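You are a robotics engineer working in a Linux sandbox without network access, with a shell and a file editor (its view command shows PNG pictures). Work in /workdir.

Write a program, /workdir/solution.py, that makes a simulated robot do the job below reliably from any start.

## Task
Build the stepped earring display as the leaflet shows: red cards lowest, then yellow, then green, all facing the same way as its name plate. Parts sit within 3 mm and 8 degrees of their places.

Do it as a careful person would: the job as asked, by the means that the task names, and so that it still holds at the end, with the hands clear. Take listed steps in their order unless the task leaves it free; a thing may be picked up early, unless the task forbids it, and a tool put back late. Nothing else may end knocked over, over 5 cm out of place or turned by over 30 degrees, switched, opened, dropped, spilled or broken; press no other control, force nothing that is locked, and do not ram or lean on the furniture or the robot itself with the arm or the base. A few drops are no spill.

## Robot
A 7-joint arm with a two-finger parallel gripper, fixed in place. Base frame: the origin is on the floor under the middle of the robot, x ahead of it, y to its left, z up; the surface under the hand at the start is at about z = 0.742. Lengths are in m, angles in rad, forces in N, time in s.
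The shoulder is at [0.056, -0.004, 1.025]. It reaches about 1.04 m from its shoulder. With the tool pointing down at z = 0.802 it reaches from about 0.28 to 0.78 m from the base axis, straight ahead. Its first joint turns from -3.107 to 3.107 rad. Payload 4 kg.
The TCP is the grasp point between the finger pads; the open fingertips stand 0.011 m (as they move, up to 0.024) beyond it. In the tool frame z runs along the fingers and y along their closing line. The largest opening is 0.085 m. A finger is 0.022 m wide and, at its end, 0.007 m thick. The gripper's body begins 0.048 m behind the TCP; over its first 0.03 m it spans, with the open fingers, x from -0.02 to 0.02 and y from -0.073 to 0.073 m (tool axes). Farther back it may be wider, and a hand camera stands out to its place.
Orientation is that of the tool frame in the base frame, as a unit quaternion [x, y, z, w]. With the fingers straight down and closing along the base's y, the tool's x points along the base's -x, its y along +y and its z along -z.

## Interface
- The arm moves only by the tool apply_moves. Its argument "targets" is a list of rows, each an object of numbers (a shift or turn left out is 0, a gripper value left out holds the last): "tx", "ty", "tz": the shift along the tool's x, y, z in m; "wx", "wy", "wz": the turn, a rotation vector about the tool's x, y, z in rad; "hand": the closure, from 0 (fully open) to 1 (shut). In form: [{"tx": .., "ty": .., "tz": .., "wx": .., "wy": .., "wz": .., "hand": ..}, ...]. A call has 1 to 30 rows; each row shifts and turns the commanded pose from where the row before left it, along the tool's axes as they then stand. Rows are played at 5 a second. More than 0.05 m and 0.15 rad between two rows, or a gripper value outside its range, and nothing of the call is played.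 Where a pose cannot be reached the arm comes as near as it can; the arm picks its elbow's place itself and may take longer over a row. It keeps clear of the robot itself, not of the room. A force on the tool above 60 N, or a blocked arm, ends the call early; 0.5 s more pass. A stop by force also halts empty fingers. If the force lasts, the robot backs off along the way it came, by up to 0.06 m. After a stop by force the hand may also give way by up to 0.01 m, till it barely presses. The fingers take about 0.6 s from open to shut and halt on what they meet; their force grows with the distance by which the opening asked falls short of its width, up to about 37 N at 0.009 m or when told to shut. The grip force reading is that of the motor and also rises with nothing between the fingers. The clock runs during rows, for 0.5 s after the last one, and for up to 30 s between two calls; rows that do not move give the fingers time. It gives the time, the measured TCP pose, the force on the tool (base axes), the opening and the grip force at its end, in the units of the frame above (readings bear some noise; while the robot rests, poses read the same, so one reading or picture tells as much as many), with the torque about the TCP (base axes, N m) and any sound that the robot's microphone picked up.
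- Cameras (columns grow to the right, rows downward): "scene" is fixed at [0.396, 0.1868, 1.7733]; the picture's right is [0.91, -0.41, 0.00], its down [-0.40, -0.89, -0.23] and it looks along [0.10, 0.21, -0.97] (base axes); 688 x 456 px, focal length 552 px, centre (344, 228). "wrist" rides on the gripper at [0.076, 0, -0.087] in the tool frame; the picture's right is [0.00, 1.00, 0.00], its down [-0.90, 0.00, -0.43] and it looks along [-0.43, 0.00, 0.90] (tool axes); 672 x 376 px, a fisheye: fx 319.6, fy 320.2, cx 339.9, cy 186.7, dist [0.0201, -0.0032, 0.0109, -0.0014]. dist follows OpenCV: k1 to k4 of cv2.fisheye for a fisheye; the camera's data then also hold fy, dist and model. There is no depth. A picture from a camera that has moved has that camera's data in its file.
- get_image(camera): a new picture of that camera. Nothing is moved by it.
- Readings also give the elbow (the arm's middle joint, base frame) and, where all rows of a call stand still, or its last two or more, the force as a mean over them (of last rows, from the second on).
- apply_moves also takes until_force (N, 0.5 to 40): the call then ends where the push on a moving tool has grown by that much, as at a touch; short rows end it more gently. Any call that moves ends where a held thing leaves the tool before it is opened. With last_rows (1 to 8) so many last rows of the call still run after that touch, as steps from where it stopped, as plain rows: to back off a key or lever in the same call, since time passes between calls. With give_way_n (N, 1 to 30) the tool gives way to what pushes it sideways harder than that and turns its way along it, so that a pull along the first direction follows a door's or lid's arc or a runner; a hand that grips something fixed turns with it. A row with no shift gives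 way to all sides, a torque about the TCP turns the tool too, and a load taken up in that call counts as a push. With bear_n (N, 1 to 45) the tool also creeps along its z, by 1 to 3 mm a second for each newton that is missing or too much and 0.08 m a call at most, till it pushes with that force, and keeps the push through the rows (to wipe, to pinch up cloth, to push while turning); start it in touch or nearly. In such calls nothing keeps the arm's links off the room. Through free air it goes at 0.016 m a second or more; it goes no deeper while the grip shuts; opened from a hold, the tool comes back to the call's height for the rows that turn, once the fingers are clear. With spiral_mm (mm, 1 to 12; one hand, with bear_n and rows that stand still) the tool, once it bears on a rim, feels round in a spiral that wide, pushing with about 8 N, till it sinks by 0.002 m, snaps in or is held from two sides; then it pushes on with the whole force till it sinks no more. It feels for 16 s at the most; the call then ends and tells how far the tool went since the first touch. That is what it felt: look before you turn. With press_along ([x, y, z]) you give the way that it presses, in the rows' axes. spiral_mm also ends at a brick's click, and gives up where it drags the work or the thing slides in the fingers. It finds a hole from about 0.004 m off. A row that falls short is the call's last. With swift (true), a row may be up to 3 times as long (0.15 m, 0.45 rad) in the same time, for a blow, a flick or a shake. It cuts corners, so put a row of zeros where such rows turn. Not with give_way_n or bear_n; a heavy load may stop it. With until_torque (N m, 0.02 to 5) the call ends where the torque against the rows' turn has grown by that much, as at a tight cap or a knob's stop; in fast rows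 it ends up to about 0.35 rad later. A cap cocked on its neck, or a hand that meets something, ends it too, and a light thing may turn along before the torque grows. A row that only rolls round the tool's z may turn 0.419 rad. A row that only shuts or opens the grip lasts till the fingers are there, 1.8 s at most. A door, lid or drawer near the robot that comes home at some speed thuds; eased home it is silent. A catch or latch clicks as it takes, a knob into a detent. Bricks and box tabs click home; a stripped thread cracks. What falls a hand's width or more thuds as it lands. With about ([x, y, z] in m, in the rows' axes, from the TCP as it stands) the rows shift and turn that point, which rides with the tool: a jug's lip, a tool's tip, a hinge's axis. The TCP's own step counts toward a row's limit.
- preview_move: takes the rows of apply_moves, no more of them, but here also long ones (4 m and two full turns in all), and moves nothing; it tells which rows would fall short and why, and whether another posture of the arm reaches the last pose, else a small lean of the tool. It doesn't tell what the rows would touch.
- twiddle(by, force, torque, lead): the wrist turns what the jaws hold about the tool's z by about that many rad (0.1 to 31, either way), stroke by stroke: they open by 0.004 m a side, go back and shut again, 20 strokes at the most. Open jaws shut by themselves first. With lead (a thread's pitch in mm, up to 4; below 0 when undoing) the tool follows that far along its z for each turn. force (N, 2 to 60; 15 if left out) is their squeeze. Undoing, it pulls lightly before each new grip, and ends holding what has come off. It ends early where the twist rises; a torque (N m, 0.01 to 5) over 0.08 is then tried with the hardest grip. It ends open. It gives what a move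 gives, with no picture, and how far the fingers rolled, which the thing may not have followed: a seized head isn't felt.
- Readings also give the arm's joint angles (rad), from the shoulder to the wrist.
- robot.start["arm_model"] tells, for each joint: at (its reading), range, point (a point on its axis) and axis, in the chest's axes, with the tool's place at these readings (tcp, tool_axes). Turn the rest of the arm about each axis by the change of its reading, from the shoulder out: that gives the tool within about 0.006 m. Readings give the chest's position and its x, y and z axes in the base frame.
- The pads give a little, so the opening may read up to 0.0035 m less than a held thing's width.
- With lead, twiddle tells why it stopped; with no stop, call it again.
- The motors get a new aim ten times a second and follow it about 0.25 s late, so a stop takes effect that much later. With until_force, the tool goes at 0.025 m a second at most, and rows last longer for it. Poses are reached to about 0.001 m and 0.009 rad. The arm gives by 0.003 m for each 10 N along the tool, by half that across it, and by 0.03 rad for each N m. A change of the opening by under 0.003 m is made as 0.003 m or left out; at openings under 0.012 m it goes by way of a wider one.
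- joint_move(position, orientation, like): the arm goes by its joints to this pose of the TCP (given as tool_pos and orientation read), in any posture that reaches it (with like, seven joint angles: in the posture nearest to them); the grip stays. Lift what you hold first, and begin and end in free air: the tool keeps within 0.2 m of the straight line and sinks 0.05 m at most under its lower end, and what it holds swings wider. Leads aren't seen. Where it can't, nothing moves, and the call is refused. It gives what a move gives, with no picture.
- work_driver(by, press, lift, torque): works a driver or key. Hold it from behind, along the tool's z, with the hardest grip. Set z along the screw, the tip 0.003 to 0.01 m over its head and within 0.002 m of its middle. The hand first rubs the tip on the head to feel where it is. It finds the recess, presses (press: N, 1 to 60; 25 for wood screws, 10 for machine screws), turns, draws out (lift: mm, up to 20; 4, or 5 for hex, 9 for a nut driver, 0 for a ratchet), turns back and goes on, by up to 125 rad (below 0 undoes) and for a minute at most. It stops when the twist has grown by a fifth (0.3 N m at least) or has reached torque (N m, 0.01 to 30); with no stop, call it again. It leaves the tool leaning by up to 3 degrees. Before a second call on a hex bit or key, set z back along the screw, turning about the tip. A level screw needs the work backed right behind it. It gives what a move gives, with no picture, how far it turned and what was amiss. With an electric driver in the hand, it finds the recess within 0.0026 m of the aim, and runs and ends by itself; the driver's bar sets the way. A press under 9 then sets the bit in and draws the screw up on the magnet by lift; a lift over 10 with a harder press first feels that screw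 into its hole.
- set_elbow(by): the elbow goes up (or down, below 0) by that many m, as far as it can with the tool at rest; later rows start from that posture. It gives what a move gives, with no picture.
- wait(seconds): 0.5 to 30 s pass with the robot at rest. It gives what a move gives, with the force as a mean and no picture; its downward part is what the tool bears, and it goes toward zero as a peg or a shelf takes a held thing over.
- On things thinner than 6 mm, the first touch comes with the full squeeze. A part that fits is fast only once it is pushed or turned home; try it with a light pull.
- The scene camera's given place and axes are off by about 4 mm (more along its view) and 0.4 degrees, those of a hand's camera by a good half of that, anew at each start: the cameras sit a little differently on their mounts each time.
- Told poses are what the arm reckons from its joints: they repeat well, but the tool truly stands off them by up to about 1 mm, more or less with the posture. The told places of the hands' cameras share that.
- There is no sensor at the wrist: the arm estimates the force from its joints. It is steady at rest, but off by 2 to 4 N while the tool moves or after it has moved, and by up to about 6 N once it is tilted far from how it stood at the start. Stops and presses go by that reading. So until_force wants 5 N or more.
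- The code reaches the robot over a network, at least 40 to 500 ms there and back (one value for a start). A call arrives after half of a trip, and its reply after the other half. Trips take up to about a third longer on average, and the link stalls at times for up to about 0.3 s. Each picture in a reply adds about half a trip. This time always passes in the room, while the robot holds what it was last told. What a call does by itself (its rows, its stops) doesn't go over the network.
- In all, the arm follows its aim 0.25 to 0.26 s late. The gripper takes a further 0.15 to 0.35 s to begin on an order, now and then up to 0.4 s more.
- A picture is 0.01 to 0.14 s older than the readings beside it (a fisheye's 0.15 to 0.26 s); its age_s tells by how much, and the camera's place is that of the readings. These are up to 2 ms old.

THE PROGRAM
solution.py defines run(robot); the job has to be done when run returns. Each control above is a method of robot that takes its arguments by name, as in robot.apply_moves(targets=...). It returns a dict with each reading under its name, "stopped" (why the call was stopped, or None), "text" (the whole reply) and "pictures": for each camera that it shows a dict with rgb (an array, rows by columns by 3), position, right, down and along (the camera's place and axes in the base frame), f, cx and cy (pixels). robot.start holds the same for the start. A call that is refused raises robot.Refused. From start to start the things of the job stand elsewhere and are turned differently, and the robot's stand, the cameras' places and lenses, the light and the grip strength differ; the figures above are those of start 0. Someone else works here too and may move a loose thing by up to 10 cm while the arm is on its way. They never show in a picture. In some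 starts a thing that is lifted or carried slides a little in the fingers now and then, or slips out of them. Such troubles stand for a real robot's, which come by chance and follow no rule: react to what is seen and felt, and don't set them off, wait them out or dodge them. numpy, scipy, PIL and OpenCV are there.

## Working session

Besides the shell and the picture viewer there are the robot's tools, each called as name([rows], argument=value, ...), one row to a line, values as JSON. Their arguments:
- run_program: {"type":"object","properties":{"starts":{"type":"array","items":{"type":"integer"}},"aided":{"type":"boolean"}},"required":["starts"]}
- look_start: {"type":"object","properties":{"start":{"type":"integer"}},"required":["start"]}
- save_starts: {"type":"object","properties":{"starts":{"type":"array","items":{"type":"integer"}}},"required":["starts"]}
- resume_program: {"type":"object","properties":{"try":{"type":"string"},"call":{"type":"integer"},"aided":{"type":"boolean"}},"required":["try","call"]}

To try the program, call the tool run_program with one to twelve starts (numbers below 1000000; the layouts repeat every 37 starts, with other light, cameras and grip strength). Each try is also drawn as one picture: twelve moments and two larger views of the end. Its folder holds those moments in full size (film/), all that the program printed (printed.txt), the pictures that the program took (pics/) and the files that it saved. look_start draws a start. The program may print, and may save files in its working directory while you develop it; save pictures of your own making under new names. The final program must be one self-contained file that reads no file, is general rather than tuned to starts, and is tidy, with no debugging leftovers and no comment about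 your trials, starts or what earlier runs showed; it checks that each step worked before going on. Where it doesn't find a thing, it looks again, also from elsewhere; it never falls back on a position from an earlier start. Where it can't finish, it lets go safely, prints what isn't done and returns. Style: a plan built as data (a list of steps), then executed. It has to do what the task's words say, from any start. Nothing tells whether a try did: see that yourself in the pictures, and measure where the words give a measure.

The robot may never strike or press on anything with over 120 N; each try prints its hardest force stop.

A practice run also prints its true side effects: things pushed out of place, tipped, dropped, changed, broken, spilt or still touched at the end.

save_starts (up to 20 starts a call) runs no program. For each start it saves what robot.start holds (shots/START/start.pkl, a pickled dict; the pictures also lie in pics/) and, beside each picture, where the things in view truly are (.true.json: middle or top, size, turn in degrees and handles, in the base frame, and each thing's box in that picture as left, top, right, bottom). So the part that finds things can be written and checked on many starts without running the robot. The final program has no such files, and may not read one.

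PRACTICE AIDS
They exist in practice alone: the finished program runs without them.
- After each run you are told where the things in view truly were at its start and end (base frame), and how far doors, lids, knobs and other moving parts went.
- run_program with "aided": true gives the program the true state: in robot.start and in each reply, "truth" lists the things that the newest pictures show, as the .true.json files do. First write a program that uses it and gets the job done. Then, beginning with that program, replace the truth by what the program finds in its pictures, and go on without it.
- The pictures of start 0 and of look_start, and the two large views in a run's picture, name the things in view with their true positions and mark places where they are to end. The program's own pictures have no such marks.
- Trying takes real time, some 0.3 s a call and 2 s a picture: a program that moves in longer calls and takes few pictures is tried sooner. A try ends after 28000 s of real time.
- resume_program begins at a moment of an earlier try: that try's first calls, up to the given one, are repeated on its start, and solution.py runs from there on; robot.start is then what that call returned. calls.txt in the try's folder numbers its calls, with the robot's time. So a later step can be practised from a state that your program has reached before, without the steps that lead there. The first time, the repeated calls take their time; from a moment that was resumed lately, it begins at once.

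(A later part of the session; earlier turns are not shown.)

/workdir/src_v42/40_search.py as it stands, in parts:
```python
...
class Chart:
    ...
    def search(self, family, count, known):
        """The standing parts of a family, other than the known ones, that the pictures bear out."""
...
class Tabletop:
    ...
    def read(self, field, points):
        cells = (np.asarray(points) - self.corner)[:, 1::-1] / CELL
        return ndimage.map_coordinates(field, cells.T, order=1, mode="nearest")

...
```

run_program(starts=[114,116,117,118,119,124,128,135,137,138,139,140])

```text
start 114: the program ran to its end; ended at 842 s after 428 calls; force stops 0; side effects: none; picture: runs/043_start114/film.png
truly, at the start (base frame, m): display base middle [0.544, 0.471, 0.747], turned -51.0 degrees; short post middle [0.722, 0.174, 0.754], turned -14.0 degrees; short post middle [0.631, 0.315, 0.754], turned -47.0 degrees; tall post middle [0.622, 0.224, 0.769], turned 119.0 degrees; tall post middle [0.739, 0.299, 0.769], turned -46.0 degrees; card rail middle [0.344, 0.29, 0.74], turned -55.0 degrees; card rail middle [0.401, 0.328, 0.74], turned -50.0 degrees; card rail middle [0.489, 0.324, 0.74], turned -50.0 degrees; red earring card middle [0.308, 0.589, 0.767], turned -52.0 degrees; red earring card middle [0.262, 0.455, 0.767], turned -52.0 degrees; red earring card middle [0.403, 0.567, 0.767], turned -52.0 degrees; yellow earring card middle [0.214, 0.515, 0.767], turned -52.0 degrees; yellow earring card middle [0.356, 0.53, 0.767], turned -52.0 degrees; yellow earring card middle [0.402, 0.664, 0.767], turned -52.0 degrees; green earring card middle [0.261, 0.552, 0.767], turned -52.0 degrees; green earring card middle [0.355, 0.627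, 0.767], turned -52.0 degrees
truly, at the end (base frame, m): display base middle [0.515, 0.445, 0.747], turned -50.0 degrees; short post middle [0.582, 0.364, 0.77], turned -109.0 degrees; short post middle [0.448, 0.525, 0.77], turned 7.0 degrees; tall post middle [0.491, 0.561, 0.785], turned 173.0 degrees; tall post middle [0.625, 0.399, 0.785], turned -20.0 degrees; card rail middle [0.558, 0.479, 0.816], turned 130.0 degrees; card rail middle [0.515, 0.445, 0.786], turned 130.0 degrees; card rail middle [0.473, 0.409, 0.756], turned -50.0 degrees; red earring card middle [0.512, 0.361, 0.783], turned -50.0 degrees; red earring card middle [0.433, 0.457, 0.783], turned -50.0 degrees; red earring card middle [0.473, 0.408, 0.783], turned -50.0 degrees; yellow earring card middle [0.476, 0.492, 0.813], turned -50.0 degrees; yellow earring card middle [0.515, 0.445, 0.813], turned -50.0 degrees; yellow earring card middle [0.555, 0.397, 0.813], turned -50.0 degrees; green earring card middle [0.558, 0.479, 0.843], turned -50.0 degrees; green earring card middle [0.597, 0.432, 0.843], turned -50.0 degrees
cpu 60 pics 146

start 116: the program ran to its end; ended at 808 s after 395 calls; force stops 0; side effects: none; picture: runs/043_start116/film.png
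truly, at the start (base frame, m): display base middle [0.559, 0.377, 0.759], turned -54.0 degrees; short post middle [0.737, 0.097, 0.766], turned 2.0 degrees; short post middle [0.653, 0.131, 0.766], turned 65.0 degrees; tall post middle [0.703, 0.232, 0.781], turned -109.0 degrees; tall post middle [0.615, 0.214, 0.781], turned -66.0 degrees; card rail middle [0.372, 0.212, 0.752], turned -59.0 degrees; card rail middle [0.417, 0.254, 0.752], turned -55.0 degrees; card rail middle [0.479, 0.254, 0.752], turned -55.0 degrees; red earring card middle [0.323, 0.547, 0.779], turned -54.0 degrees; red earring card middle [0.271, 0.415, 0.779], turned -54.0 degrees; red earring card middle [0.416, 0.521, 0.779], turned -54.0 degrees; yellow earring card middle [0.226, 0.476, 0.779], turned -54.0 degrees; yellow earring card middle [0.368, 0.485, 0.779], turned -54.0 degrees; yellow earring card middle [0.42, 0.618, 0.779], turned -54.0 degrees; green earring card middle [0.274, 0.512, 0.779], turned -54.0 degrees; green earring card middle [0.371, 0.582, 0.779], turned -54.0 degrees
truly, at the end (base frame, m): display base middle [0.559, 0.377, 0.759], turned -54.0 degrees; short post middle [0.62, 0.292, 0.782], turned 23.0 degrees; short post middle [0.498, 0.462, 0.782], turned -125.0 degrees; tall post middle [0.665, 0.324, 0.797], turned -103.0 degrees; tall post middle [0.542, 0.494, 0.797], turned -60.0 degrees; card rail middle [0.604, 0.409, 0.828], turned -54.0 degrees; card rail middle [0.559, 0.377, 0.798], turned -54.0 degrees; card rail middle [0.514, 0.344, 0.768], turned -54.0 degrees; red earring card middle [0.478, 0.394, 0.795], turned -54.0 degrees; red earring card middle [0.515, 0.345, 0.795], turned -54.0 degrees; red earring card middle [0.551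, 0.295, 0.795], turned -54.0 degrees; yellow earring card middle [0.559, 0.377, 0.825], turned -54.0 degrees; yellow earring card middle [0.522, 0.428, 0.825], turned -54.0 degrees; yellow earring card middle [0.594, 0.327, 0.825], turned -54.0 degrees; green earring card middle [0.603, 0.409, 0.855], turned -54.0 degrees; green earring card middle [0.639, 0.359, 0.855], turned -54.0 degrees
cpu 54 pics 138

start 117: the program ran to its end; ended at 1232 s after 602 calls; force stops 0; side effects: none; picture: runs/043_start117/film.png
truly, at the start (base frame, m): display base middle [0.63, 0.21, 0.757], turned -66.0 degrees; short post middle [0.521, -0.039, 0.764], turned -166.0 degrees; short post middle [0.611, 0.028, 0.764], turned 39.0 degrees; tall post middle [0.736, -0.041, 0.779], turned 86.0 degrees; tall post middle [0.738, 0.031, 0.779], turned 89.0 degrees; card rail middle [0.395, 0.087, 0.75], turned 114.0 degrees; card rail middle [0.439, 0.181, 0.75], turned -75.0 degrees; card rail middle [0.49, 0.227, 0.75], turned -76.0 degrees; red earring card middle [0.461, 0.469, 0.777], turned -75.0 degrees; red earring card middle [0.365, 0.365, 0.777], turned -75.0 degrees; red earring card middle [0.539, 0.411, 0.777], turned -75.0 degrees; yellow earring card middle [0.345, 0.438, 0.777], turned -75.0 degrees; yellow earring card middle [0.481, 0.396, 0.777], turned -75.0 degrees; yellow earring card middle [0.577, 0.5, 0.777], turned -75.0 degrees; green earring card middle [0.403, 0.454, 0.777], turned -75.0 degrees; green earring card middle [0.519, 0.484, 0.777], turned -75.0 degrees
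truly, at the end (base frame, m): display base middle [0.63, 0.209, 0.757], turned -66.0 degrees; short post middle [0.673, 0.114, 0.78], turned -127.0 degrees; short post middle [0.587, 0.305, 0.78], turned 33.0 degrees; tall post middle [0.724, 0.136, 0.795], turned 80.0 degrees; tall post middle [0.637, 0.327, 0.795], turned 24.0 degrees; card rail middle [0.68, 0.231, 0.826], turned 114.0 degrees; card rail middle [0.631, 0.209, 0.796], turned -66.0 degrees; card rail middle [0.58, 0.187, 0.766], turned -66.0 degrees; red earring card middle [0.605, 0.131, 0.793], turned -66.0 degrees; red earring card middle [0.554, 0.244, 0.793], turned -66.0 degrees; red earring card middle [0.578, 0.186, 0.793], turned -66.0 degrees; yellow earring card middle [0.604, 0.265, 0.823], turned -66.0 degrees; yellow earring card middle [0.63, 0.208, 0.823], turned -66.0 degrees; yellow earring card middle [0.655, 0.153, 0.823], turned -66.0 degrees; green earring card middle [0.655, 0.288, 0.853], turned -65.0 degrees; green earring card middle [0.705, 0.176, 0.853], turned -66.0 degrees
cpu 125 pics 197

start 118: the program ran to its end; ended at 2383 s after 1068 calls; force stops 0; side effects: none; picture: runs/043_start118/film.png
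truly, at the start (base frame, m): display base middle [0.519, 0.367, 0.757], turned -56.0 degrees; short post middle [0.659, 0.256, 0.764], turned 125.0 degrees; short post middle [0.737, 0.13, 0.764], turned 142.0 degrees; tall post middle [0.617, 0.009, 0.779], turned -16.0 degrees; tall post middle [0.502, 0.029, 0.779], turned 0.0 degrees; card rail middle [0.318, 0.252, 0.75], turned -47.0 degrees; card rail middle [0.396, 0.261, 0.75], turned -56.0 degrees; card rail middle [0.479, 0.221, 0.75], turned -55.0 degrees; red earring card middle [0.321, 0.532, 0.777], turned -56.0 degrees; red earring card middle [0.263, 0.402, 0.777], turned -56.0 degrees; red earring card middle [0.413, 0.501, 0.777], turned -56.0 degrees; yellow earring card middle [0.221, 0.465, 0.777], turned -56.0 degrees; yellow earring card middle [0.363, 0.468, 0.777], turned -56.0 degrees; yellow earring card middle [0.421, 0.598, 0.777], turned -56.0 degrees; green earring card middle [0.271, 0.498, 0.777], turned -56.0 degrees; green earring card middle [0.371, 0.565, 0.777], turned -56.0 degrees
truly, at the end (base frame, m): display base middle [0.519, 0.367, 0.757], turned -56.0 degrees; short post middle [0.461, 0.454, 0.78], turned 143.0 degrees; short post middle [0.577, 0.279, 0.78], turned 146.0 degrees; tall post middle [0.623, 0.31, 0.795], turned -70.0 degrees; tall post middle [0.507, 0.485, 0.795], turned -54.0 degrees; card rail middle [0.565, 0.397, 0.826], turned 124.0 degrees; card rail middle [0.519, 0.366, 0.796], turned -56.0 degrees; card rail middle [0.474, 0.336, 0.766], turned -56.0 degrees; red earring card middle [0.508, 0.285, 0.793], turned -56.0 degrees; red earring card middle [0.437, 0.386, 0.793], turned -56.0 degrees; red earring card middle [0.474, 0.336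, 0.793], turned -57.0 degrees; yellow earring card middle [0.482, 0.416, 0.823], turned -56.0 degrees; yellow earring card middle [0.553, 0.315, 0.823], turned -56.0 degrees; yellow earring card middle [0.519, 0.366, 0.823], turned -56.0 degrees; green earring card middle [0.564, 0.396, 0.853], turned -56.0 degrees; green earring card middle [0.531, 0.448, 0.854], turned -56.0 degrees
cpu 434 pics 369

start 119: the program ran to its end; ended at 1927 s after 713 calls; force stops 0; side effects: none; picture: runs/043_start119/film.png
truly, at the start (base frame, m): display base middle [0.382, 0.464, 0.754], turned -43.0 degrees; short post middle [0.622, 0.339, 0.761], turned 173.0 degrees; short post middle [0.424, 0.197, 0.761], turned -107.0 degrees; tall post middle [0.451, 0.278, 0.776], turned -30.0 degrees; tall post middle [0.492, 0.054, 0.776], turned -163.0 degrees; card rail middle [0.255, 0.248, 0.747], turned -44.0 degrees; card rail middle [0.302, 0.299, 0.747], turned -50.0 degrees; card rail middle [0.323, 0.359, 0.747], turned -41.0 degrees; red earring card middle [0.142, 0.568, 0.774], turned -41.0 degrees; red earring card middle [0.121, 0.427, 0.774], turned -41.0 degrees; red earring card middle [0.239, 0.563, 0.774], turned -41.0 degrees; yellow earring card middle [0.064, 0.477, 0.774], turned -41.0 degrees; yellow earring card middle [0.2, 0.518, 0.774], turned -41.0 degrees; yellow earring card middle [0.221, 0.658, 0.774], turned -41.0 degrees; green earring card middle [0.103, 0.523, 0.774], turned -41.0 degrees; green earring card middle [0.182, 0.613, 0.774], turned -41.0 degrees
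truly, at the end (base frame, m): display base middle [0.382, 0.464, 0.754], turned -43.0 degrees; short post middle [0.305, 0.535, 0.777], turned -155.0 degrees; short post middle [0.459, 0.393, 0.777], turned 165.0 degrees; tall post middle [0.496, 0.433, 0.792], turned -73.0 degrees; tall post middle [0.342, 0.575, 0.792], turned 154.0 degrees; card rail middle [0.419, 0.503, 0.823], turned 137.0 degrees; card rail middle [0.382, 0.464, 0.793], turned 137.0 degrees; card rail middle [0.344, 0.423, 0.763], turned 137.0 degrees; red earring card middle [0.299, 0.465, 0.79], turned -43.0 degrees; red earring card middle [0.39, 0.381, 0.79], turned -43.0 degrees; red earring card middle [0.342, 0.421, 0.79], turned -43.0 degrees; yellow earring card middle [0.426, 0.42, 0.82], turned -43.0 degrees; yellow earring card middle [0.336, 0.506, 0.82], turned -43.0 degrees; yellow earring card middle [0.382, 0.463, 0.82], turned -43.0 degrees; green earring card middle [0.464, 0.461, 0.85], turned -43.0 degrees; green earring card middle [0.418, 0.504, 0.85], turned -43.0 degrees
cpu 274 pics 237

start 124: the program ran to its end; ended at 812 s after 375 calls; force stops 0; side effects: none; picture: runs/043_start124/film.png
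truly, at the start (base frame, m): display base middle [0.62, 0.063, 0.747], turned -77.0 degrees; short post middle [0.6, -0.144, 0.754], turned 104.0 degrees; short post middle [0.615, -0.207, 0.754], turned 72.0 degrees; tall post middle [0.465, -0.283, 0.769], turned -47.0 degrees; tall post middle [0.768, -0.086, 0.769], turned -124.0 degrees; card rail middle [0.362, 0.081, 0.74], turned -72.0 degrees; card rail middle [0.424, 0.093, 0.74], turned -73.0 degrees; card rail middle [0.486, 0.047, 0.74], turned -75.0 degrees; red earring card middle [0.46, 0.352, 0.767], turned -75.0 degrees; red earring card middle [0.363, 0.248, 0.767], turned -75.0 degrees; red earring card middle [0.537, 0.294, 0.767], turned -75.0 degrees; yellow earring card middle [0.344, 0.321, 0.767], turned -75.0 degrees; yellow earring card middle [0.479, 0.279, 0.767], turned -75.0 degrees; yellow earring card middle [0.576, 0.383, 0.767], turned -75.0 degrees; green earring card middle [0.402, 0.337, 0.767], turned -75.0 degrees; green earring card middle [0.518, 0.368, 0.767], turned -75.0 degrees
truly, at the end (base frame, m): display base middle [0.621, 0.064, 0.747], turned -77.0 degrees; short post middle [0.597, 0.166, 0.77], turned 88.0 degrees; short post middle [0.644, -0.038, 0.77], turned 55.0 degrees; tall post middle [0.65, 0.178, 0.785], turned -123.0 degrees; tall post middle [0.697, -0.026, 0.785], turned -66.0 degrees; card rail middle [0.673, 0.077, 0.816], turned -77.0 degrees; card rail middle [0.621, 0.064, 0.786], turned -77.0 degrees; card rail middle [0.568, 0.051, 0.756], turned 103.0 degrees; red earring card middle [0.554, 0.112, 0.783], turned -77.0 degrees; red earring card middle [0.582, -0.01, 0.783], turned -77.0 degrees; red earring card middle [0.568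, 0.051, 0.783], turned -77.0 degrees; yellow earring card middle [0.635, 0.004, 0.813], turned -77.0 degrees; yellow earring card middle [0.607, 0.124, 0.813], turned -77.0 degrees; yellow earring card middle [0.621, 0.064, 0.813], turned -77.0 degrees; green earring card middle [0.673, 0.077, 0.843], turned -77.0 degrees; green earring card middle [0.687, 0.016, 0.843], turned -77.0 degrees
cpu 50 pics 131

start 128: the program ran to its end; ended at 991 s after 451 calls; force stops 0; side effects: none; picture: runs/043_start128/film.png
truly, at the start (base frame, m): display base middle [0.415, 0.48, 0.757], turned -40.0 degrees; short post middle [0.473, 0.199, 0.764], turned 57.0 degrees; short post middle [0.58, 0.281, 0.764], turned -128.0 degrees; tall post middle [0.68, 0.352, 0.779], turned -175.0 degrees; tall post middle [0.438, 0.124, 0.779], turned 7.0 degrees; card rail middle [0.247, 0.278, 0.75], turned -41.0 degrees; card rail middle [0.286, 0.328, 0.75], turned -42.0 degrees; card rail middle [0.374, 0.346, 0.75], turned -37.0 degrees; red earring card middle [0.142, 0.557, 0.777], turned -37.0 degrees; red earring card middle [0.129, 0.416, 0.777], turned -37.0 degrees; red earring card middle [0.239, 0.559, 0.777], turned -37.0 degrees; yellow earring card middle [0.069, 0.462, 0.777], turned -37.0 degrees; yellow earring card middle [0.202, 0.511, 0.777], turned -37.0 degrees; yellow earring card middle [0.214, 0.652, 0.777], turned -37.0 degrees; green earring card middle [0.105, 0.509, 0.777], turned -37.0 degrees; green earring card middle [0.178, 0.605, 0.777], turned -37.0 degrees
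truly, at the end (base frame, m): display base middle [0.415, 0.48, 0.757], turned -40.0 degrees; short post middle [0.335, 0.547, 0.78], turned 123.0 degrees; short post middle [0.496, 0.412, 0.78], turned 148.0 degrees; tall post middle [0.531, 0.455, 0.795], turned 11.0 degrees; tall post middle [0.369, 0.589, 0.795], turned -33.0 degrees; card rail middle [0.45, 0.522, 0.826], turned 140.0 degrees; card rail middle [0.415, 0.48, 0.796], turned 140.0 degrees; card rail middle [0.38, 0.438, 0.766], turned 140.0 degrees; red earring card middle [0.333, 0.48, 0.793], turned -40.0 degrees; red earring card middle [0.382, 0.44, 0.793], turned -40.0 degrees; red earring card middle [0.428, 0.401, 0.793], turned -40.0 degrees; yellow earring card middle [0.463, 0.44, 0.823], turned -40.0 degrees; yellow earring card middle [0.368, 0.52, 0.823], turned -41.0 degrees; yellow earring card middle [0.416, 0.48, 0.823], turned -40.0 degrees; green earring card middle [0.401, 0.562, 0.853], turned -40.0 degrees; green earring card middle [0.45, 0.522, 0.853], turned -40.0 degrees
cpu 62 pics 149

start 135: the program ran to its end; ended at 932 s after 474 calls; force stops 0; side effects: none; picture: runs/043_start135/film.png
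truly, at the start (base frame, m): display base middle [0.45, 0.505, 0.76], turned -40.0 degrees; short post middle [0.551, 0.259, 0.767], turned -179.0 degrees; short post middle [0.58, 0.315, 0.767], turned -173.0 degrees; tall post middle [0.585, 0.211, 0.782], turned -38.0 degrees; tall post middle [0.574, 0.37, 0.782], turned -75.0 degrees; card rail middle [0.268, 0.348, 0.753], turned -46.0 degrees; card rail middle [0.337, 0.413, 0.753], turned -43.0 degrees; card rail middle [0.475, 0.186, 0.753], turned -56.0 degrees; red earring card middle [0.215, 0.642, 0.78], turned -49.0 degrees; red earring card middle [0.174, 0.506, 0.78], turned -49.0 degrees; red earring card middle [0.31, 0.624, 0.78], turned -49.0 degrees; yellow earring card middle [0.124, 0.564, 0.78], turned -49.0 degrees; yellow earring card middle [0.265, 0.584, 0.78], turned -49.0 degrees; yellow earring card middle [0.306, 0.72, 0.78], turned -49.0 degrees; green earring card middle [0.17, 0.603, 0.78], turned -49.0 degrees; green earring card middle [0.261, 0.681, 0.78], turned -49.0 degrees
truly, at the end (base frame, m): display base middle [0.45, 0.505, 0.76], turned -40.0 degrees; short post middle [0.37, 0.573, 0.783], turned -113.0 degrees; short post middle [0.531, 0.438, 0.783], turned 103.0 degrees; tall post middle [0.565, 0.481, 0.798], turned -18.0 degrees; tall post middle [0.405, 0.615, 0.798], turned 80.0 degrees; card rail middle [0.451, 0.506, 0.799], turned -40.0 degrees; card rail middle [0.415, 0.464, 0.769], turned -40.0 degrees; card rail middle [0.485, 0.548, 0.829], turned 140.0 degrees; red earring card middle [0.463, 0.424, 0.796], turned -40.0 degrees; red earring card middle [0.366, 0.501, 0.796], turned -40.0 degrees; red earring card middle [0.414, 0.461, 0.796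], turned -40.0 degrees; yellow earring card middle [0.403, 0.546, 0.826], turned -40.0 degrees; yellow earring card middle [0.451, 0.506, 0.826], turned -40.0 degrees; yellow earring card middle [0.499, 0.465, 0.826], turned -40.0 degrees; green earring card middle [0.485, 0.548, 0.856], turned -40.0 degrees; green earring card middle [0.533, 0.508, 0.856], turned -40.0 degrees
cpu 65 pics 157

start 137: the program ran to its end; ended at 1036 s after 510 calls; force stops 0; side effects: none; picture: runs/043_start137/film.png
truly, at the start (base frame, m): display base middle [0.476, 0.428, 0.746], turned -52.0 degrees; short post middle [0.615, 0.33, 0.753], turned -130.0 degrees; short post middle [0.698, 0.304, 0.753], turned 71.0 degrees; tall post middle [0.52, 0.199, 0.768], turned 88.0 degrees; tall post middle [0.751, 0.272, 0.768], turned -132.0 degrees; card rail middle [0.292, 0.254, 0.739], turned -43.0 degrees; card rail middle [0.306, 0.318, 0.739], turned -49.0 degrees; card rail middle [0.364, 0.335, 0.739], turned -45.0 degrees; red earring card middle [0.187, 0.582, 0.766], turned -45.0 degrees; red earring card middle [0.156, 0.443, 0.766], turned -45.0 degrees; red earring card middle [0.283, 0.571, 0.766], turned -45.0 degrees; yellow earring card middle [0.102, 0.497, 0.766], turned -45.0 degrees; yellow earring card middle [0.24, 0.528, 0.766], turned -45.0 degrees; yellow earring card middle [0.272, 0.667, 0.766], turned -45.0 degrees; green earring card middle [0.144, 0.54, 0.766], turned -45.0 degrees; green earring card middle [0.229, 0.624, 0.766], turned -45.0 degrees
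truly, at the end (base frame, m): display base middle [0.476, 0.428, 0.746], turned -52.0 degrees; short post middle [0.411, 0.511, 0.769], turned 177.0 degrees; short post middle [0.54, 0.345, 0.769], turned 64.0 degrees; tall post middle [0.455, 0.544, 0.784], turned 111.0 degrees; tall post middle [0.584, 0.379, 0.784], turned 176.0 degrees; card rail middle [0.519, 0.462, 0.815], turned 128.0 degrees; card rail middle [0.476, 0.428, 0.785], turned 128.0 degrees; card rail middle [0.433, 0.395, 0.755], turned 128.0 degrees; red earring card middle [0.471, 0.347, 0.782], turned -52.0 degrees; red earring card middle [0.395, 0.444, 0.782], turned -52.0 degrees; red earring card middle [0.433, 0.395, 0.782], turned -52.0 degrees; yellow earring card middle [0.513, 0.378, 0.812], turned -52.0 degrees; yellow earring card middle [0.475, 0.428, 0.812], turned -52.0 degrees; yellow earring card middle [0.438, 0.478, 0.812], turned -53.0 degrees; green earring card middle [0.518, 0.462, 0.842], turned -52.0 degrees; green earring card middle [0.558, 0.413, 0.842], turned -52.0 degrees
cpu 74 pics 165

start 138: the program ran to its end; ended at 867 s after 438 calls; force stops 0; side effects: none; picture: runs/043_start138/film.png
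truly, at the start (base frame, m): display base middle [0.343, 0.512, 0.752], turned -33.0 degrees; short post middle [0.418, 0.24, 0.759], turned -19.0 degrees; short post middle [0.446, 0.306, 0.759], turned 115.0 degrees; tall post middle [0.554, 0.51, 0.774], turned -8.0 degrees; tall post middle [0.496, 0.392, 0.774], turned 94.0 degrees; card rail middle [0.224, 0.272, 0.745], turned -29.0 degrees; card rail middle [0.213, 0.356, 0.745], turned -37.0 degrees; card rail middle [0.277, 0.405, 0.745], turned -34.0 degrees; red earring card middle [0.063, 0.569, 0.772], turned -35.0 degrees; red earring card middle [0.057, 0.427, 0.772], turned -35.0 degrees; red earring card middle [0.16, 0.575, 0.772], turned -35.0 degrees; yellow earring card middle [-0.005, 0.471, 0.772], turned -35.0 degrees; yellow earring card middle [0.126, 0.526, 0.772], turned -35.0 degrees; yellow earring card middle [0.132, 0.668, 0.772], turned -35.0 degrees; green earring card middle [0.029, 0.52, 0.772], turned -35.0 degrees; green earring card middle [0.098, 0.618, 0.772], turned -35.0 degrees
truly, at the end (base frame, m): display base middle [0.343, 0.512, 0.752], turned -33.0 degrees; short post middle [0.43, 0.456, 0.775], turned -98.0 degrees; short post middle [0.255, 0.57, 0.775], turned -173.0 degrees; tall post middle [0.46, 0.501, 0.79], turned 34.0 degrees; tall post middle [0.285, 0.615, 0.79], turned 106.0 degrees; card rail middle [0.372, 0.558, 0.821], turned -33.0 degrees; card rail middle [0.343, 0.513, 0.791], turned 147.0 degrees; card rail middle [0.313, 0.466, 0.761], turned 147.0 degrees; red earring card middle [0.365, 0.433, 0.788], turned -33.0 degrees; red earring card middle [0.261, 0.5, 0.788], turned -33.0 degrees; red earring card middle [0.314, 0.466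, 0.788], turned -33.0 degrees; yellow earring card middle [0.395, 0.48, 0.818], turned -33.0 degrees; yellow earring card middle [0.29, 0.546, 0.818], turned -33.0 degrees; yellow earring card middle [0.343, 0.513, 0.818], turned -33.0 degrees; green earring card middle [0.372, 0.558, 0.848], turned -33.0 degrees; green earring card middle [0.425, 0.525, 0.848], turned -33.0 degrees
cpu 59 pics 149

start 139: the program ran to its end; ended at 2831 s after 1063 calls; force stops 0; side effects: none; picture: runs/043_start139/film.png
truly, at the start (base frame, m): display base middle [0.584, 0.393, 0.749], turned 132.0 degrees; short post middle [0.404, 0.162, 0.756], turned -177.0 degrees; short post middle [0.76, 0.159, 0.756], turned -136.0 degrees; tall post middle [0.702, 0.224, 0.771], turned 151.0 degrees; tall post middle [0.659, -0.002, 0.771], turned 114.0 degrees; card rail middle [0.379, 0.28, 0.742], turned -50.0 degrees; card rail middle [0.453, 0.274, 0.742], turned -54.0 degrees; card rail middle [0.482, 0.316, 0.742], turned -52.0 degrees; red earring card middle [0.34, 0.564, 0.769], turned -53.0 degrees; red earring card middle [0.291, 0.431, 0.769], turned -53.0 degrees; red earring card middle [0.434, 0.54, 0.769], turned -53.0 degrees; yellow earring card middle [0.245, 0.491, 0.769], turned -53.0 degrees; yellow earring card middle [0.387, 0.504, 0.769], turned -53.0 degrees; yellow earring card middle [0.436, 0.637, 0.769], turned -53.0 degrees; green earring card middle [0.293, 0.528, 0.769], turned -53.0 degrees; green earring card middle [0.388, 0.601, 0.769], turned -53.0 degrees
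truly, at the end (base frame, m): display base middle [0.57, 0.381, 0.749], turned 132.0 degrees; short post middle [0.64, 0.303, 0.772], turned -172.0 degrees; short post middle [0.501, 0.459, 0.772], turned 101.0 degrees; tall post middle [0.6, 0.266, 0.787], turned -77.0 degrees; tall post middle [0.46, 0.423, 0.787], turned -99.0 degrees; card rail middle [0.529, 0.345, 0.818], turned -48.0 degrees; card rail middle [0.571, 0.382, 0.788], turned -48.0 degrees; card rail middle [0.611, 0.417, 0.758], turned -48.0 degrees; red earring card middle [0.653, 0.372, 0.785], turned 132.0 degrees; red earring card middle [0.57, 0.464, 0.785], turned 132.0 degrees; red earring card middle [0.612, 0.417, 0.785], turned 132.0 degrees; yellow earring card middle [0.612, 0.336, 0.815], turned 132.0 degrees; yellow earring card middle [0.529, 0.428, 0.815], turned 132.0 degrees; yellow earring card middle [0.571, 0.382, 0.815], turned 132.0 degrees; green earring card middle [0.53, 0.344, 0.845], turned 132.0 degrees; green earring card middle [0.488, 0.391, 0.845], turned 132.0 degrees
cpu 400 pics 350

start 140: the program ran to its end; ended at 989 s after 499 calls; force stops 0; side effects: none; picture: runs/043_start140/film.png
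truly, at the start (base frame, m): display base middle [0.54, 0.39, 0.753], turned -45.0 degrees; short post middle [0.544, 0.134, 0.76], turned -70.0 degrees; short post middle [0.605, 0.105, 0.76], turned -58.0 degrees; tall post middle [0.705, 0.293, 0.775], turned 35.0 degrees; tall post middle [0.691, 0.176, 0.775], turned 168.0 degrees; card rail middle [0.363, 0.193, 0.746], turned -49.0 degrees; card rail middle [0.369, 0.283, 0.746], turned -56.0 degrees; card rail middle [0.442, 0.297, 0.746], turned -47.0 degrees; red earring card middle [0.294, 0.525, 0.773], turned -51.0 degrees; red earring card middle [0.247, 0.391, 0.773], turned -51.0 degrees; red earring card middle [0.388, 0.503, 0.773], turned -51.0 degrees; yellow earring card middle [0.2, 0.45, 0.773], turned -51.0 degrees; yellow earring card middle [0.341, 0.466, 0.773], turned -51.0 degrees; yellow earring card middle [0.387, 0.6, 0.773], turned -51.0 degrees; green earring card middle [0.247, 0.488, 0.773], turned -51.0 degrees; green earring card middle [0.34, 0.563, 0.773], turned -51.0 degrees
truly, at the end (base frame, m): display base middle [0.54, 0.39, 0.753], turned -45.0 degrees; short post middle [0.466, 0.464, 0.776], turned 110.0 degrees; short post middle [0.614, 0.315, 0.776], turned -149.0 degrees; tall post middle [0.653, 0.354, 0.791], turned 20.0 degrees; tall post middle [0.505, 0.503, 0.791], turned 123.0 degrees; card rail middle [0.578, 0.428, 0.822], turned -45.0 degrees; card rail middle [0.54, 0.389, 0.792], turned -45.0 degrees; card rail middle [0.501, 0.351, 0.762], turned -45.0 degrees; red earring card middle [0.455, 0.393, 0.789], turned -45.0 degrees; red earring card middle [0.501, 0.351, 0.789], turned -46.0 degrees; red earring card middle [0.545, 0.307,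 0.789], turned -45.0 degrees; yellow earring card middle [0.584, 0.345, 0.819], turned -45.0 degrees; yellow earring card middle [0.541, 0.389, 0.819], turned -45.0 degrees; yellow earring card middle [0.496, 0.433, 0.819], turned -45.0 degrees; green earring card middle [0.535, 0.472, 0.849], turned -45.0 degrees; green earring card middle [0.578, 0.429, 0.849], turned -45.0 degrees
cpu 71 pics 166
```

```bash
cd /workdir && cat > dev/sum.sh <<'E'
#!/bin/bash
for d in /workdir/runs/$1*; do echo "== $(basename $d) rescue-steps $(grep -c '^RESCUE' $d/out.txt) spirals $(grep -c SPIRAL $d/out.txt) slid $(grep -c SLID $d/out.txt) downs $(grep -c '^  down' $d/out.txt)"; awk '/^(tall|short|rail|red|green|yellow) /{cur=$1" "$2} /^Noticed/{print "   " cur ": " substr($0,10,90)} /^LEAN/{l=$0; n++; if(V)print "   " $0} /^Not done|^The display|Error|^  (fit|check|set the|draw|find)/{print "   " n, l, substr($0,1,120);l=""}' V=$2 $d/out.txt; done
E
dev/sum.sh 043 1; grep -h caged runs/043*/out.txt | awk '{print $2}' | sort -n | uniq -c | xargs
```

```text
== 043_start114 rescue-steps 0 spirals 0 slid 0 downs 19
   LEAN 100 6 8 2 6 1 2 10 4 | off 2.8 1.3 1.0 0.5 0.5 0.5 0.6 1.7 0.9
   LEAN 97 5 10 2 9 2 2 9 4 | off 2.5 1.2 0.8 0.4 0.3 0.2 0.7 1.7 1.0
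   LEAN 15 6 9 2 4 3 1 9 3 | off 0.4 1.3 0.8 0.4 0.2 0.3 0.7 1.7 0.9
   LEAN 15 7 10 1 7 1 2 9 4 | off 0.5 1.3 0.7 0.2 0.1 0.1 0.8 1.7 1.0
   4 LEAN 15 7 10 1 7 1 2 9 4 | off 0.5 1.3 0.7 0.2 0.1 0.1 0.8 1.7 1.0 The display is built.
== 043_start116 rescue-steps 0 spirals 0 slid 0 downs 18
   LEAN 6 101 60 4 5 4 4 2 5 | off 1.0 3.0 1.6 0.5 0.1 1.1 0.8 0.2 0.2
   LEAN 7 16 8 1 5 6 4 2 0 | off 0.9 0.6 0.6 0.5 0.4 1.3 0.9 0.3 0.2
   LEAN 5 14 7 1 5 5 0 3 5 | off 0.8 0.5 0.6 0.6 0.4 1.3 0.8 0.2 0.1
   3 LEAN 5 14 7 1 5 5 0 3 5 | off 0.8 0.5 0.6 0.6 0.4 1.3 0.8 0.2 0.1 The display is built.
== 043_start117 rescue-steps 4 spirals 0 slid 1 downs 20
   rail [0.: the part has slipped out of the fingers.
   yellow card: the part has slipped out of the fingers.
   LEAN 117 16 44 103 6 63 1 117 2 | off 3.3 0.7 1.0 2.8 0.9 1.0 1.0 2.6 0.9
   red card: the fingers have met something beside the yellow card.
   LEAN 5 11 8 104 7 2 3 119 3 | off 0.8 0.4 0.4 2.7 0.8 0.1 0.9 2.7 0.9
   LEAN 5 15 9 104 6 4 2 115 3 | off 0.8 0.5 0.8 2.5 0.9 0.4 1.0 2.9 1.0
   red card: the fingers have met something beside the red card.
   LEAN 2 10 10 1 7 4 2 114 6 | off 0.7 0.5 0.7 0.6 0.8 0.3 1.0 3.0 1.0
   LEAN 5 18 9 3 8 4 1 116 4 | off 0.8 0.7 1.0 0.7 0.8 0.6 1.1 3.0 1.1
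   red card: the fingers have met something beside the red card.
   LEAN 4 13 12 3 9 8 3 115 2 | off 0.7 0.5 0.8 0.7 0.7 0.4 1.1 3.1 1.0
   red card: a red card is off its place.
   6 LEAN 4 13 12 3 9 8 3 115 2 | off 0.7 0.5 0.8 0.7 0.7 0.4 1.1 3.1 1.0 Not done:
   6    set the cards upright (the fingers have met something beside the red card)
   6    check the display (a red card is off its place)
== 043_start118 rescue-steps 12 spirals 0 slid 1 downs 19
   rail [: the part has slipped out of the fingers.
   green card: the part has slipped out of the fingers.
   green card: the fingers have met something beside the green card.
   green card: the fingers have met something beside the green card.
   green card: the fingers have met something beside the green card.
   green card: the fingers have met something beside the green card.
   green card: the arm fell short of its goal.
   green card: the fingers have met something beside the green card.
   green card: 6 attempts have failed.
   LEAN 112 103 43 1 4 106 1 1 | off 2.4 2.9 1.1 0.5 0.5 2.4 0.7 0.6
   red card: the fingers have met something beside the red card.
   LEAN 10 101 108 2 7 109 4 2 | off 0.4 2.8 3.1 0.3 0.4 2.3 0.6 0.5
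   red card: a yellow card is off its place, a green card is missing.
   green card: the arm fell short of its goal.
   green card: the fingers cannot get at the fallen green card.
   green card: the fingers cannot get at the fallen green card.
   green card: the fingers cannot get at the fallen green card.
   green card: the fingers cannot get at the fallen green card.
   green card: the fingers cannot get at the fallen green card.
   green card: 6 attempts have failed.
   LEAN 113 117 102 3 4 105 2 2 | off 3.3 2.4 3.3 0.3 0.2 2.5 0.6 0.4
   green card: the fingers have met something beside the yellow card.
   LEAN 104 13 105 3 5 101 3 2 | off 3.1 0.3 3.3 0.5 0.3 2.6 0.6 0.4
   green card: a green card is off its place, a yellow card is off its place, a green card is missing.
   green card: the fingers cannot get at the fallen green card.
   green card: the fingers cannot get at the fallen green card.
   green card: the fingers cannot get at the fallen green card.
   green card: the fingers cannot get at the fallen green card.
   green card: the fingers cannot get at the fallen green card.
   green card: the fingers cannot get at the fallen green card.
   green card: 6 attempts have failed.
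   LEAN 104 16 100 3 8 109 3 2 | off 3.0 0.5 3.4 0.6 0.4 2.5 0.6 0.4
   green card: the fingers have met something beside the yellow card.
   LEAN 20 15 114 4 9 104 4 3 | off 0.9 0.6 3.3 0.6 0.6 2.8 0.7 0.5
   green card: a yellow card is off its place, a green card is missing.
   6 LEAN 20 15 114 4 9 104 4 3 | off 0.9 0.6 3.3 0.6 0.6 2.8 0.7 0.5 Not done:
   6    fit the right green card (6 attempts have failed)
   6    set the cards upright (the fingers have met something beside the yellow card)
   6    check the display (a yellow card is off its place, a green card is missing)
== 043_start119 rescue-steps 8 spirals 0 slid 0 downs 21
   red card: the part has slipped out of the fingers.
   red card: the fingers have missed the red card.
   red card: the fingers have missed the red card.
   LEAN 1 105 4 106 102 102 2 104 1 | off 0.9 1.6 1.1 2.5 2.6 2.9 0.7 3.2 0.5
   red card: the fingers have met something beside the yellow card.
   LEAN 3 4 5 1 7 103 3 110 1 | off 0.7 0.6 1.0 0.4 0.3 2.8 0.6 3.1 0.3
   red card: a red card is off its place.
   LEAN 5 5 8 3 6 107 1 108 1 | off 0.9 0.8 1.0 0.6 0.3 2.9 0.7 3.2 0.4
   red card: the fingers have met something beside the yellow card.
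   LEAN 5 6 8 1 7 106 1 105 0 | off 0.9 0.9 1.1 0.5 0.4 2.9 0.6 3.3 0.4
   red card: a red card is off its place.
   LEAN 3 5 5 3 6 106 1 105 1 | off 0.9 0.8 1.1 0.4 0.4 2.9 0.6 3.4 0.4
   red card: the fingers have met something beside the red card.
   LEAN 4 6 6 0 8 105 3 102 1 | off 1.0 0.9 1.2 0.6 0.5 3.0 0.7 3.4 0.3
   red card: a yellow card is off its place, a red card is off its place.
   6 LEAN 4 6 6 0 8 105 3 102 1 | off 1.0 0.9 1.2 0.6 0.5 3.0 0.7 3.4 0.3 Not done:
   6    set the cards upright (the fingers have met something beside the red card)
   6    check the display (a yellow card is off its place, a red card is off its place)
== 043_start124 rescue-steps 0 spirals 0 slid 0 downs 18
   LEAN 4 5 9 0 1 4 1 2 4 | off 0.7 0.7 1.0 0.7 0.8 1.0 1.1 1.4 1.6
   LEAN 6 10 9 1 4 5 4 5 9 | off 0.8 0.6 1.0 0.6 0.7 0.8 0.9 1.2 1.4
   2 LEAN 6 10 9 1 4 5 4 5 9 | off 0.8 0.6 1.0 0.6 0.7 0.8 0.9 1.2 1.4 The display is built.
== 043_start128 rescue-steps 0 spirals 0 slid 0 downs 16
   LEAN 3 115 4 1 2 4 111 6 2 | off 1.1 2.7 0.3 0.7 1.0 0.6 2.9 0.8 0.7
   red card: the fingers have met something beside the red card.
   LEAN 6 12 5 1 1 6 115 107 114 | off 1.1 0.5 0.4 0.5 0.9 0.7 2.9 2.8 2.4
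   LEAN 4 12 4 1 1 4 117 105 112 | off 1.2 0.5 0.3 0.4 0.8 0.4 2.8 2.8 2.4
   red card: the fingers have met something beside the red card.
   LEAN 6 14 5 2 5 5 113 108 111 | off 1.1 0.7 0.3 0.4 0.9 0.5 2.8 2.6 2.4
   LEAN 7 16 4 3 1 6 111 106 113 | off 1.2 0.7 0.5 0.2 0.7 0.5 2.8 2.6 2.3
   red card: the fingers have met something beside the red card.
   LEAN 4 14 5 1 3 7 113 106 111 | off 1.2 0.8 0.5 0.3 0.9 0.6 2.7 2.6 2.3
   6 LEAN 4 14 5 1 3 7 113 106 111 | off 1.2 0.8 0.5 0.3 0.9 0.6 2.7 2.6 2.3 Not done:
   6    set the cards upright (the fingers have met something beside the red card)
== 043_start135 rescue-steps 0 spirals 0 slid 0 downs 22
   LEAN 8 19 120 0 117 18 111 39 5 | off 1.5 0.5 3.2 1.5 1.8 0.7 2.0 2.1 0.8
   red card: the fingers have met something beside the red card.
   LEAN 5 17 11 2 4 20 110 111 6 | off 1.5 0.5 0.4 1.4 1.2 0.7 2.2 2.3 0.7
   LEAN 9 19 11 2 2 16 108 115 3 | off 1.3 0.4 0.6 1.3 1.1 0.6 2.2 2.3 0.6
   red card: the fingers have met something beside the red card.
   LEAN 8 19 9 2 5 13 111 117 5 | off 1.4 0.3 0.6 1.4 1.1 0.8 2.2 2.3 0.5
   LEAN 10 17 13 1 3 17 109 117 3 | off 1.2 0.3 0.8 1.2 0.9 0.8 2.3 2.4 0.4
   red card: the fingers have met something beside the red card.
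   LEAN 10 21 10 2 7 17 106 106 7 | off 1.2 0.2 0.8 1.2 0.9 0.8 2.5 2.7 0.4
   6 LEAN 10 21 10 2 7 17 106 106 7 | off 1.2 0.2 0.8 1.2 0.9 0.8 2.5 2.7 0.4 Not done:
   6    set the cards upright (the fingers have met something beside the red card)
== 043_start137 rescue-steps 0 spirals 0 slid 0 downs 17
   LEAN 117 115 3 55 6 107 102 105 1 | off 2.2 2.4 0.9 1.1 0.5 3.5 2.3 2.3 0.9
   red card: the fingers have met something beside the red card.
   LEAN 116 117 6 2 6 2 2 106 1 | off 2.5 2.6 0.8 0.6 0.7 1.4 0.8 2.5 0.8
   LEAN 115 118 5 1 9 1 3 103 2 | off 2.5 2.7 0.7 0.6 0.7 1.5 0.7 2.6 0.8
   red card: the fingers have met something beside the red card.
   LEAN 12 13 5 2 9 5 1 103 1 | off 0.6 0.7 0.9 0.6 0.7 1.5 0.8 2.6 0.7
   LEAN 12 16 7 1 10 3 1 104 0 | off 0.6 0.7 0.9 0.5 0.7 1.6 0.8 2.6 0.7
   LEAN 11 15 3 0 6 1 4 0 0 | off 0.7 0.9 1.0 0.5 0.8 1.7 0.6 0.6 0.6
   LEAN 10 17 6 2 9 2 3 3 2 | off 0.8 1.0 1.0 0.6 0.9 1.7 0.5 0.5 0.6
   7 LEAN 10 17 6 2 9 2 3 3 2 | off 0.8 1.0 1.0 0.6 0.9 1.7 0.5 0.5 0.6 The display is built.
== 043_start138 rescue-steps 0 spirals 0 slid 0 downs 22
   LEAN 107 1 40 1 1 5 2 101 0 | off 2.0 1.0 1.1 0.8 1.0 1.0 0.8 3.1 0.8
   LEAN 106 3 41 1 1 3 0 3 1 | off 1.7 1.2 0.9 0.7 0.8 0.9 0.9 0.9 0.6
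   LEAN 7 9 39 1 1 3 2 2 1 | off 1.2 1.3 0.7 0.7 0.6 0.7 0.9 0.9 0.6
   LEAN 7 9 41 1 1 4 2 3 1 | off 1.2 1.4 0.6 0.6 0.5 0.6 0.8 0.7 0.6
   4 LEAN 7 9 41 1 1 4 2 3 1 | off 1.2 1.4 0.6 0.6 0.5 0.6 0.8 0.7 0.6 The display is built.
== 043_start139 rescue-steps 21 spirals 0 slid 0 downs 26
   short post: the part has slipped out of the fingers.
   short post: the part has slipped out of the fingers.
   green card: the part has slipped out of the fingers.
   yellow card: the part has slipped out of the fingers.
   yellow card: the part has slipped out of the fingers.
   yellow card: the arm fell short of its goal.
   yellow card: the arm fell short of its goal.
   LEAN 115 112 113 55 7 53 2 1 3 | off 3.2 3.1 2.6 2.2 1.1 2.6 0.9 2.0 1.0
   LEAN 4 4 5 5 4 121 1 3 1 | off 0.9 0.9 0.6 0.8 1.2 1.4 1.1 1.9 1.0
   LEAN 5 3 4 4 3 8 1 0 2 | off 0.9 0.8 0.5 0.7 1.1 1.4 0.9 1.8 1.0
   LEAN 5 3 3 5 3 3 1 5 1 | off 0.8 0.9 0.4 0.6 1.1 1.2 0.9 1.8 0.9
   4 LEAN 5 3 3 5 3 3 1 5 1 | off 0.8 0.9 0.4 0.6 1.1 1.2 0.9 1.8 0.9 The display is built.
== 043_start140 rescue-steps 0 spirals 0 slid 1 downs 28
   LEAN 7 0 39 1 114 0 63 4 5 | off 0.8 0.9 1.2 0.3 2.8 0.6 1.4 0.5 0.5
   red card: the fingers have met something beside the yellow card.
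   LEAN 7 5 38 0 110 1 61 5 2 | off 0.7 0.8 1.1 0.3 2.7 0.5 1.4 0.5 0.5
   LEAN 6 6 36 1 108 1 62 4 1 | off 0.7 0.8 1.0 0.4 2.8 0.6 1.3 0.6 0.6
   red card: the fingers have met something beside the yellow card.
   LEAN 6 4 39 3 111 2 64 4 3 | off 0.9 0.9 0.9 0.6 3.1 0.5 1.2 0.7 0.7
   red card: a yellow card is off its place.
   LEAN 8 5 37 2 113 1 61 3 4 | off 0.9 0.9 0.8 0.6 3.1 0.5 1.2 0.7 0.8
   LEAN 11 9 33 5 1 2 111 4 3 | off 1.1 1.0 0.7 0.8 0.5 0.5 1.8 0.9 1.0
   red card: the fingers have met something beside the red card.
   LEAN 5 5 37 1 3 0 106 17 14 | off 1.3 1.2 0.5 1.0 0.6 0.8 3.9 0.7 0.8
   red card: a red card is off its place.
   7 LEAN 5 5 37 1 3 0 106 17 14 | off 1.3 1.2 0.5 1.0 0.6 0.8 3.9 0.7 0.8 Not done:
   7    set the cards upright (the fingers have met something beside the red card)
   7    check the display (a red card is off its place)
1 2.2 6 2.3 5 2.4 1 2.6 3 2.7 1 2.8 3 2.9 2 3.2 1 3.3 1 3.4 1 3.5 3 3.6 1 3.7 3 3.9 3 4.0 1 4.1 2 4.3 1 4.4
```

```bash
cd /workdir && cat > dev/cage.py <<'E'
import sys,glob,re
import numpy as np
for d in sorted(sum((glob.glob('/workdir/runs/'+a) for a in sys.argv[1:]),[])):
    L=open(d+'/out.txt').read().splitlines();blocks=[];cur=[];ev=[]
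    for l in L:
        if l.startswith('CHECK') and 'card' in l: cur.append([float(x) for x in re.search(r'\[(.*)\]',l).group(1).split()])
        elif l.startswith('LEAN'): blocks.append((np.array(cur),[]));cur=[]
        elif blocks and l.startswith(' take'): blocks[-1][1].append([l.split()[4],l.split()[6],None,None])
        elif blocks and l.startswith('  caged'): blocks[-1][1][-1][2]=l.split()[1];blocks[-1][1][-1][3]=int(l.split()[2]) if l.split()[2].isdigit() else None
    out=[]
    for (a,ev),(b,_) in zip(blocks,blocks[1:]):
        if len(a)!=len(b): continue
        for lim in (40,55,70):
            idx=[i for i in range(len(a)) if abs(a[i,3])>lim or np.linalg.norm(a[i,:3])>2.4]
            if len(idx)<=len(ev) or (ev and ev[-1][2] is None): break
        for i,e in zip(idx,ev):
            if e[3] is not None: i=e[3]
            if e[2]: out.append('%s#%d p%s l%s c%s %.0f>%.0f'%('!' if abs(b[i,3])>40 else '',i,e[0],e[1],e[2],a[i,3],b[i,3]))
    print(d[-3:],'; '.join(out))
E
python dev/cage.py '043*'
```

```text
114 !#0 p-14 l0.0 c2.9 -100>-97; #0 p-14 l0.0 c2.9 -97>15
116 #1 p-0 l0.0 c2.4 -102>16; #2 p0 l0.0 c2.4 60>8
117 #0 p-0 l0.0 c2.2 117>5; #2 p-0 l0.0 c3.7 -44>8; #3 p-0 l0.1 c4.1 -104>0
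118 #0 p-0 l0.1 c2.4 112>10; !#1 p-0 l0.1 c2.8 -103>-101; !#2 p-0 l0.1 c3.2 -43>108; !#0 p0 l0.1 c2.4 -113>-104; #1 p-0 l0.1 c2.4 117>13; #0 p0 l0.2 c4.4 -104>-20
119 #1 p-0 l0.0 c2.3 -105>3; #3 p0 l0.0 c3.6 -106>0; !#5 p0 l0.0 c3.6 106>105
124 
128 #1 p0 l0.1 c2.3 114>10
135 #2 p-0 l0.0 c2.7 120>12; #4 p0 l0.0 c3.4 116>4
137 !#0 p0 l0.0 c4.0 117>116; !#1 p-0 l0.0 c3.2 115>117; #3 p-0 l0.0 c4.0 55>-3; #5 p0 l0.0 c2.3 107>2; #6 p0 l0.0 c3.6 102>-2; #0 p-0 l0.0 c2.3 114>11; #1 p-0 l0.0 c2.3 117>12; #7 p0 l0.0 c4.0 103>-1
138 !#0 p-0 l0.1 c2.6 -107>-107; !#2 p-0 l0.1 c4.3 -41>-42; #7 p-0 l0.1 c3.3 100>-3; #0 p0 l0.1 c2.3 -107>7
139 #0 p0 l0.1 c2.7 -118>-6; #1 p-0 l0.1 c3.9 -114>-6; #2 p0 l0.1 c2.7 -116>-7; #3 p-0 l0.1 c3.9 53>-7; !#5 p0 l0.1 c3.5 51>-123; #5 p-0 l0.1 c3.9 -123>-10
140 #4 p-0 l0.0 c4.3 114>2; !#6 p-0 l0.0 c2.9 -60>-110
```

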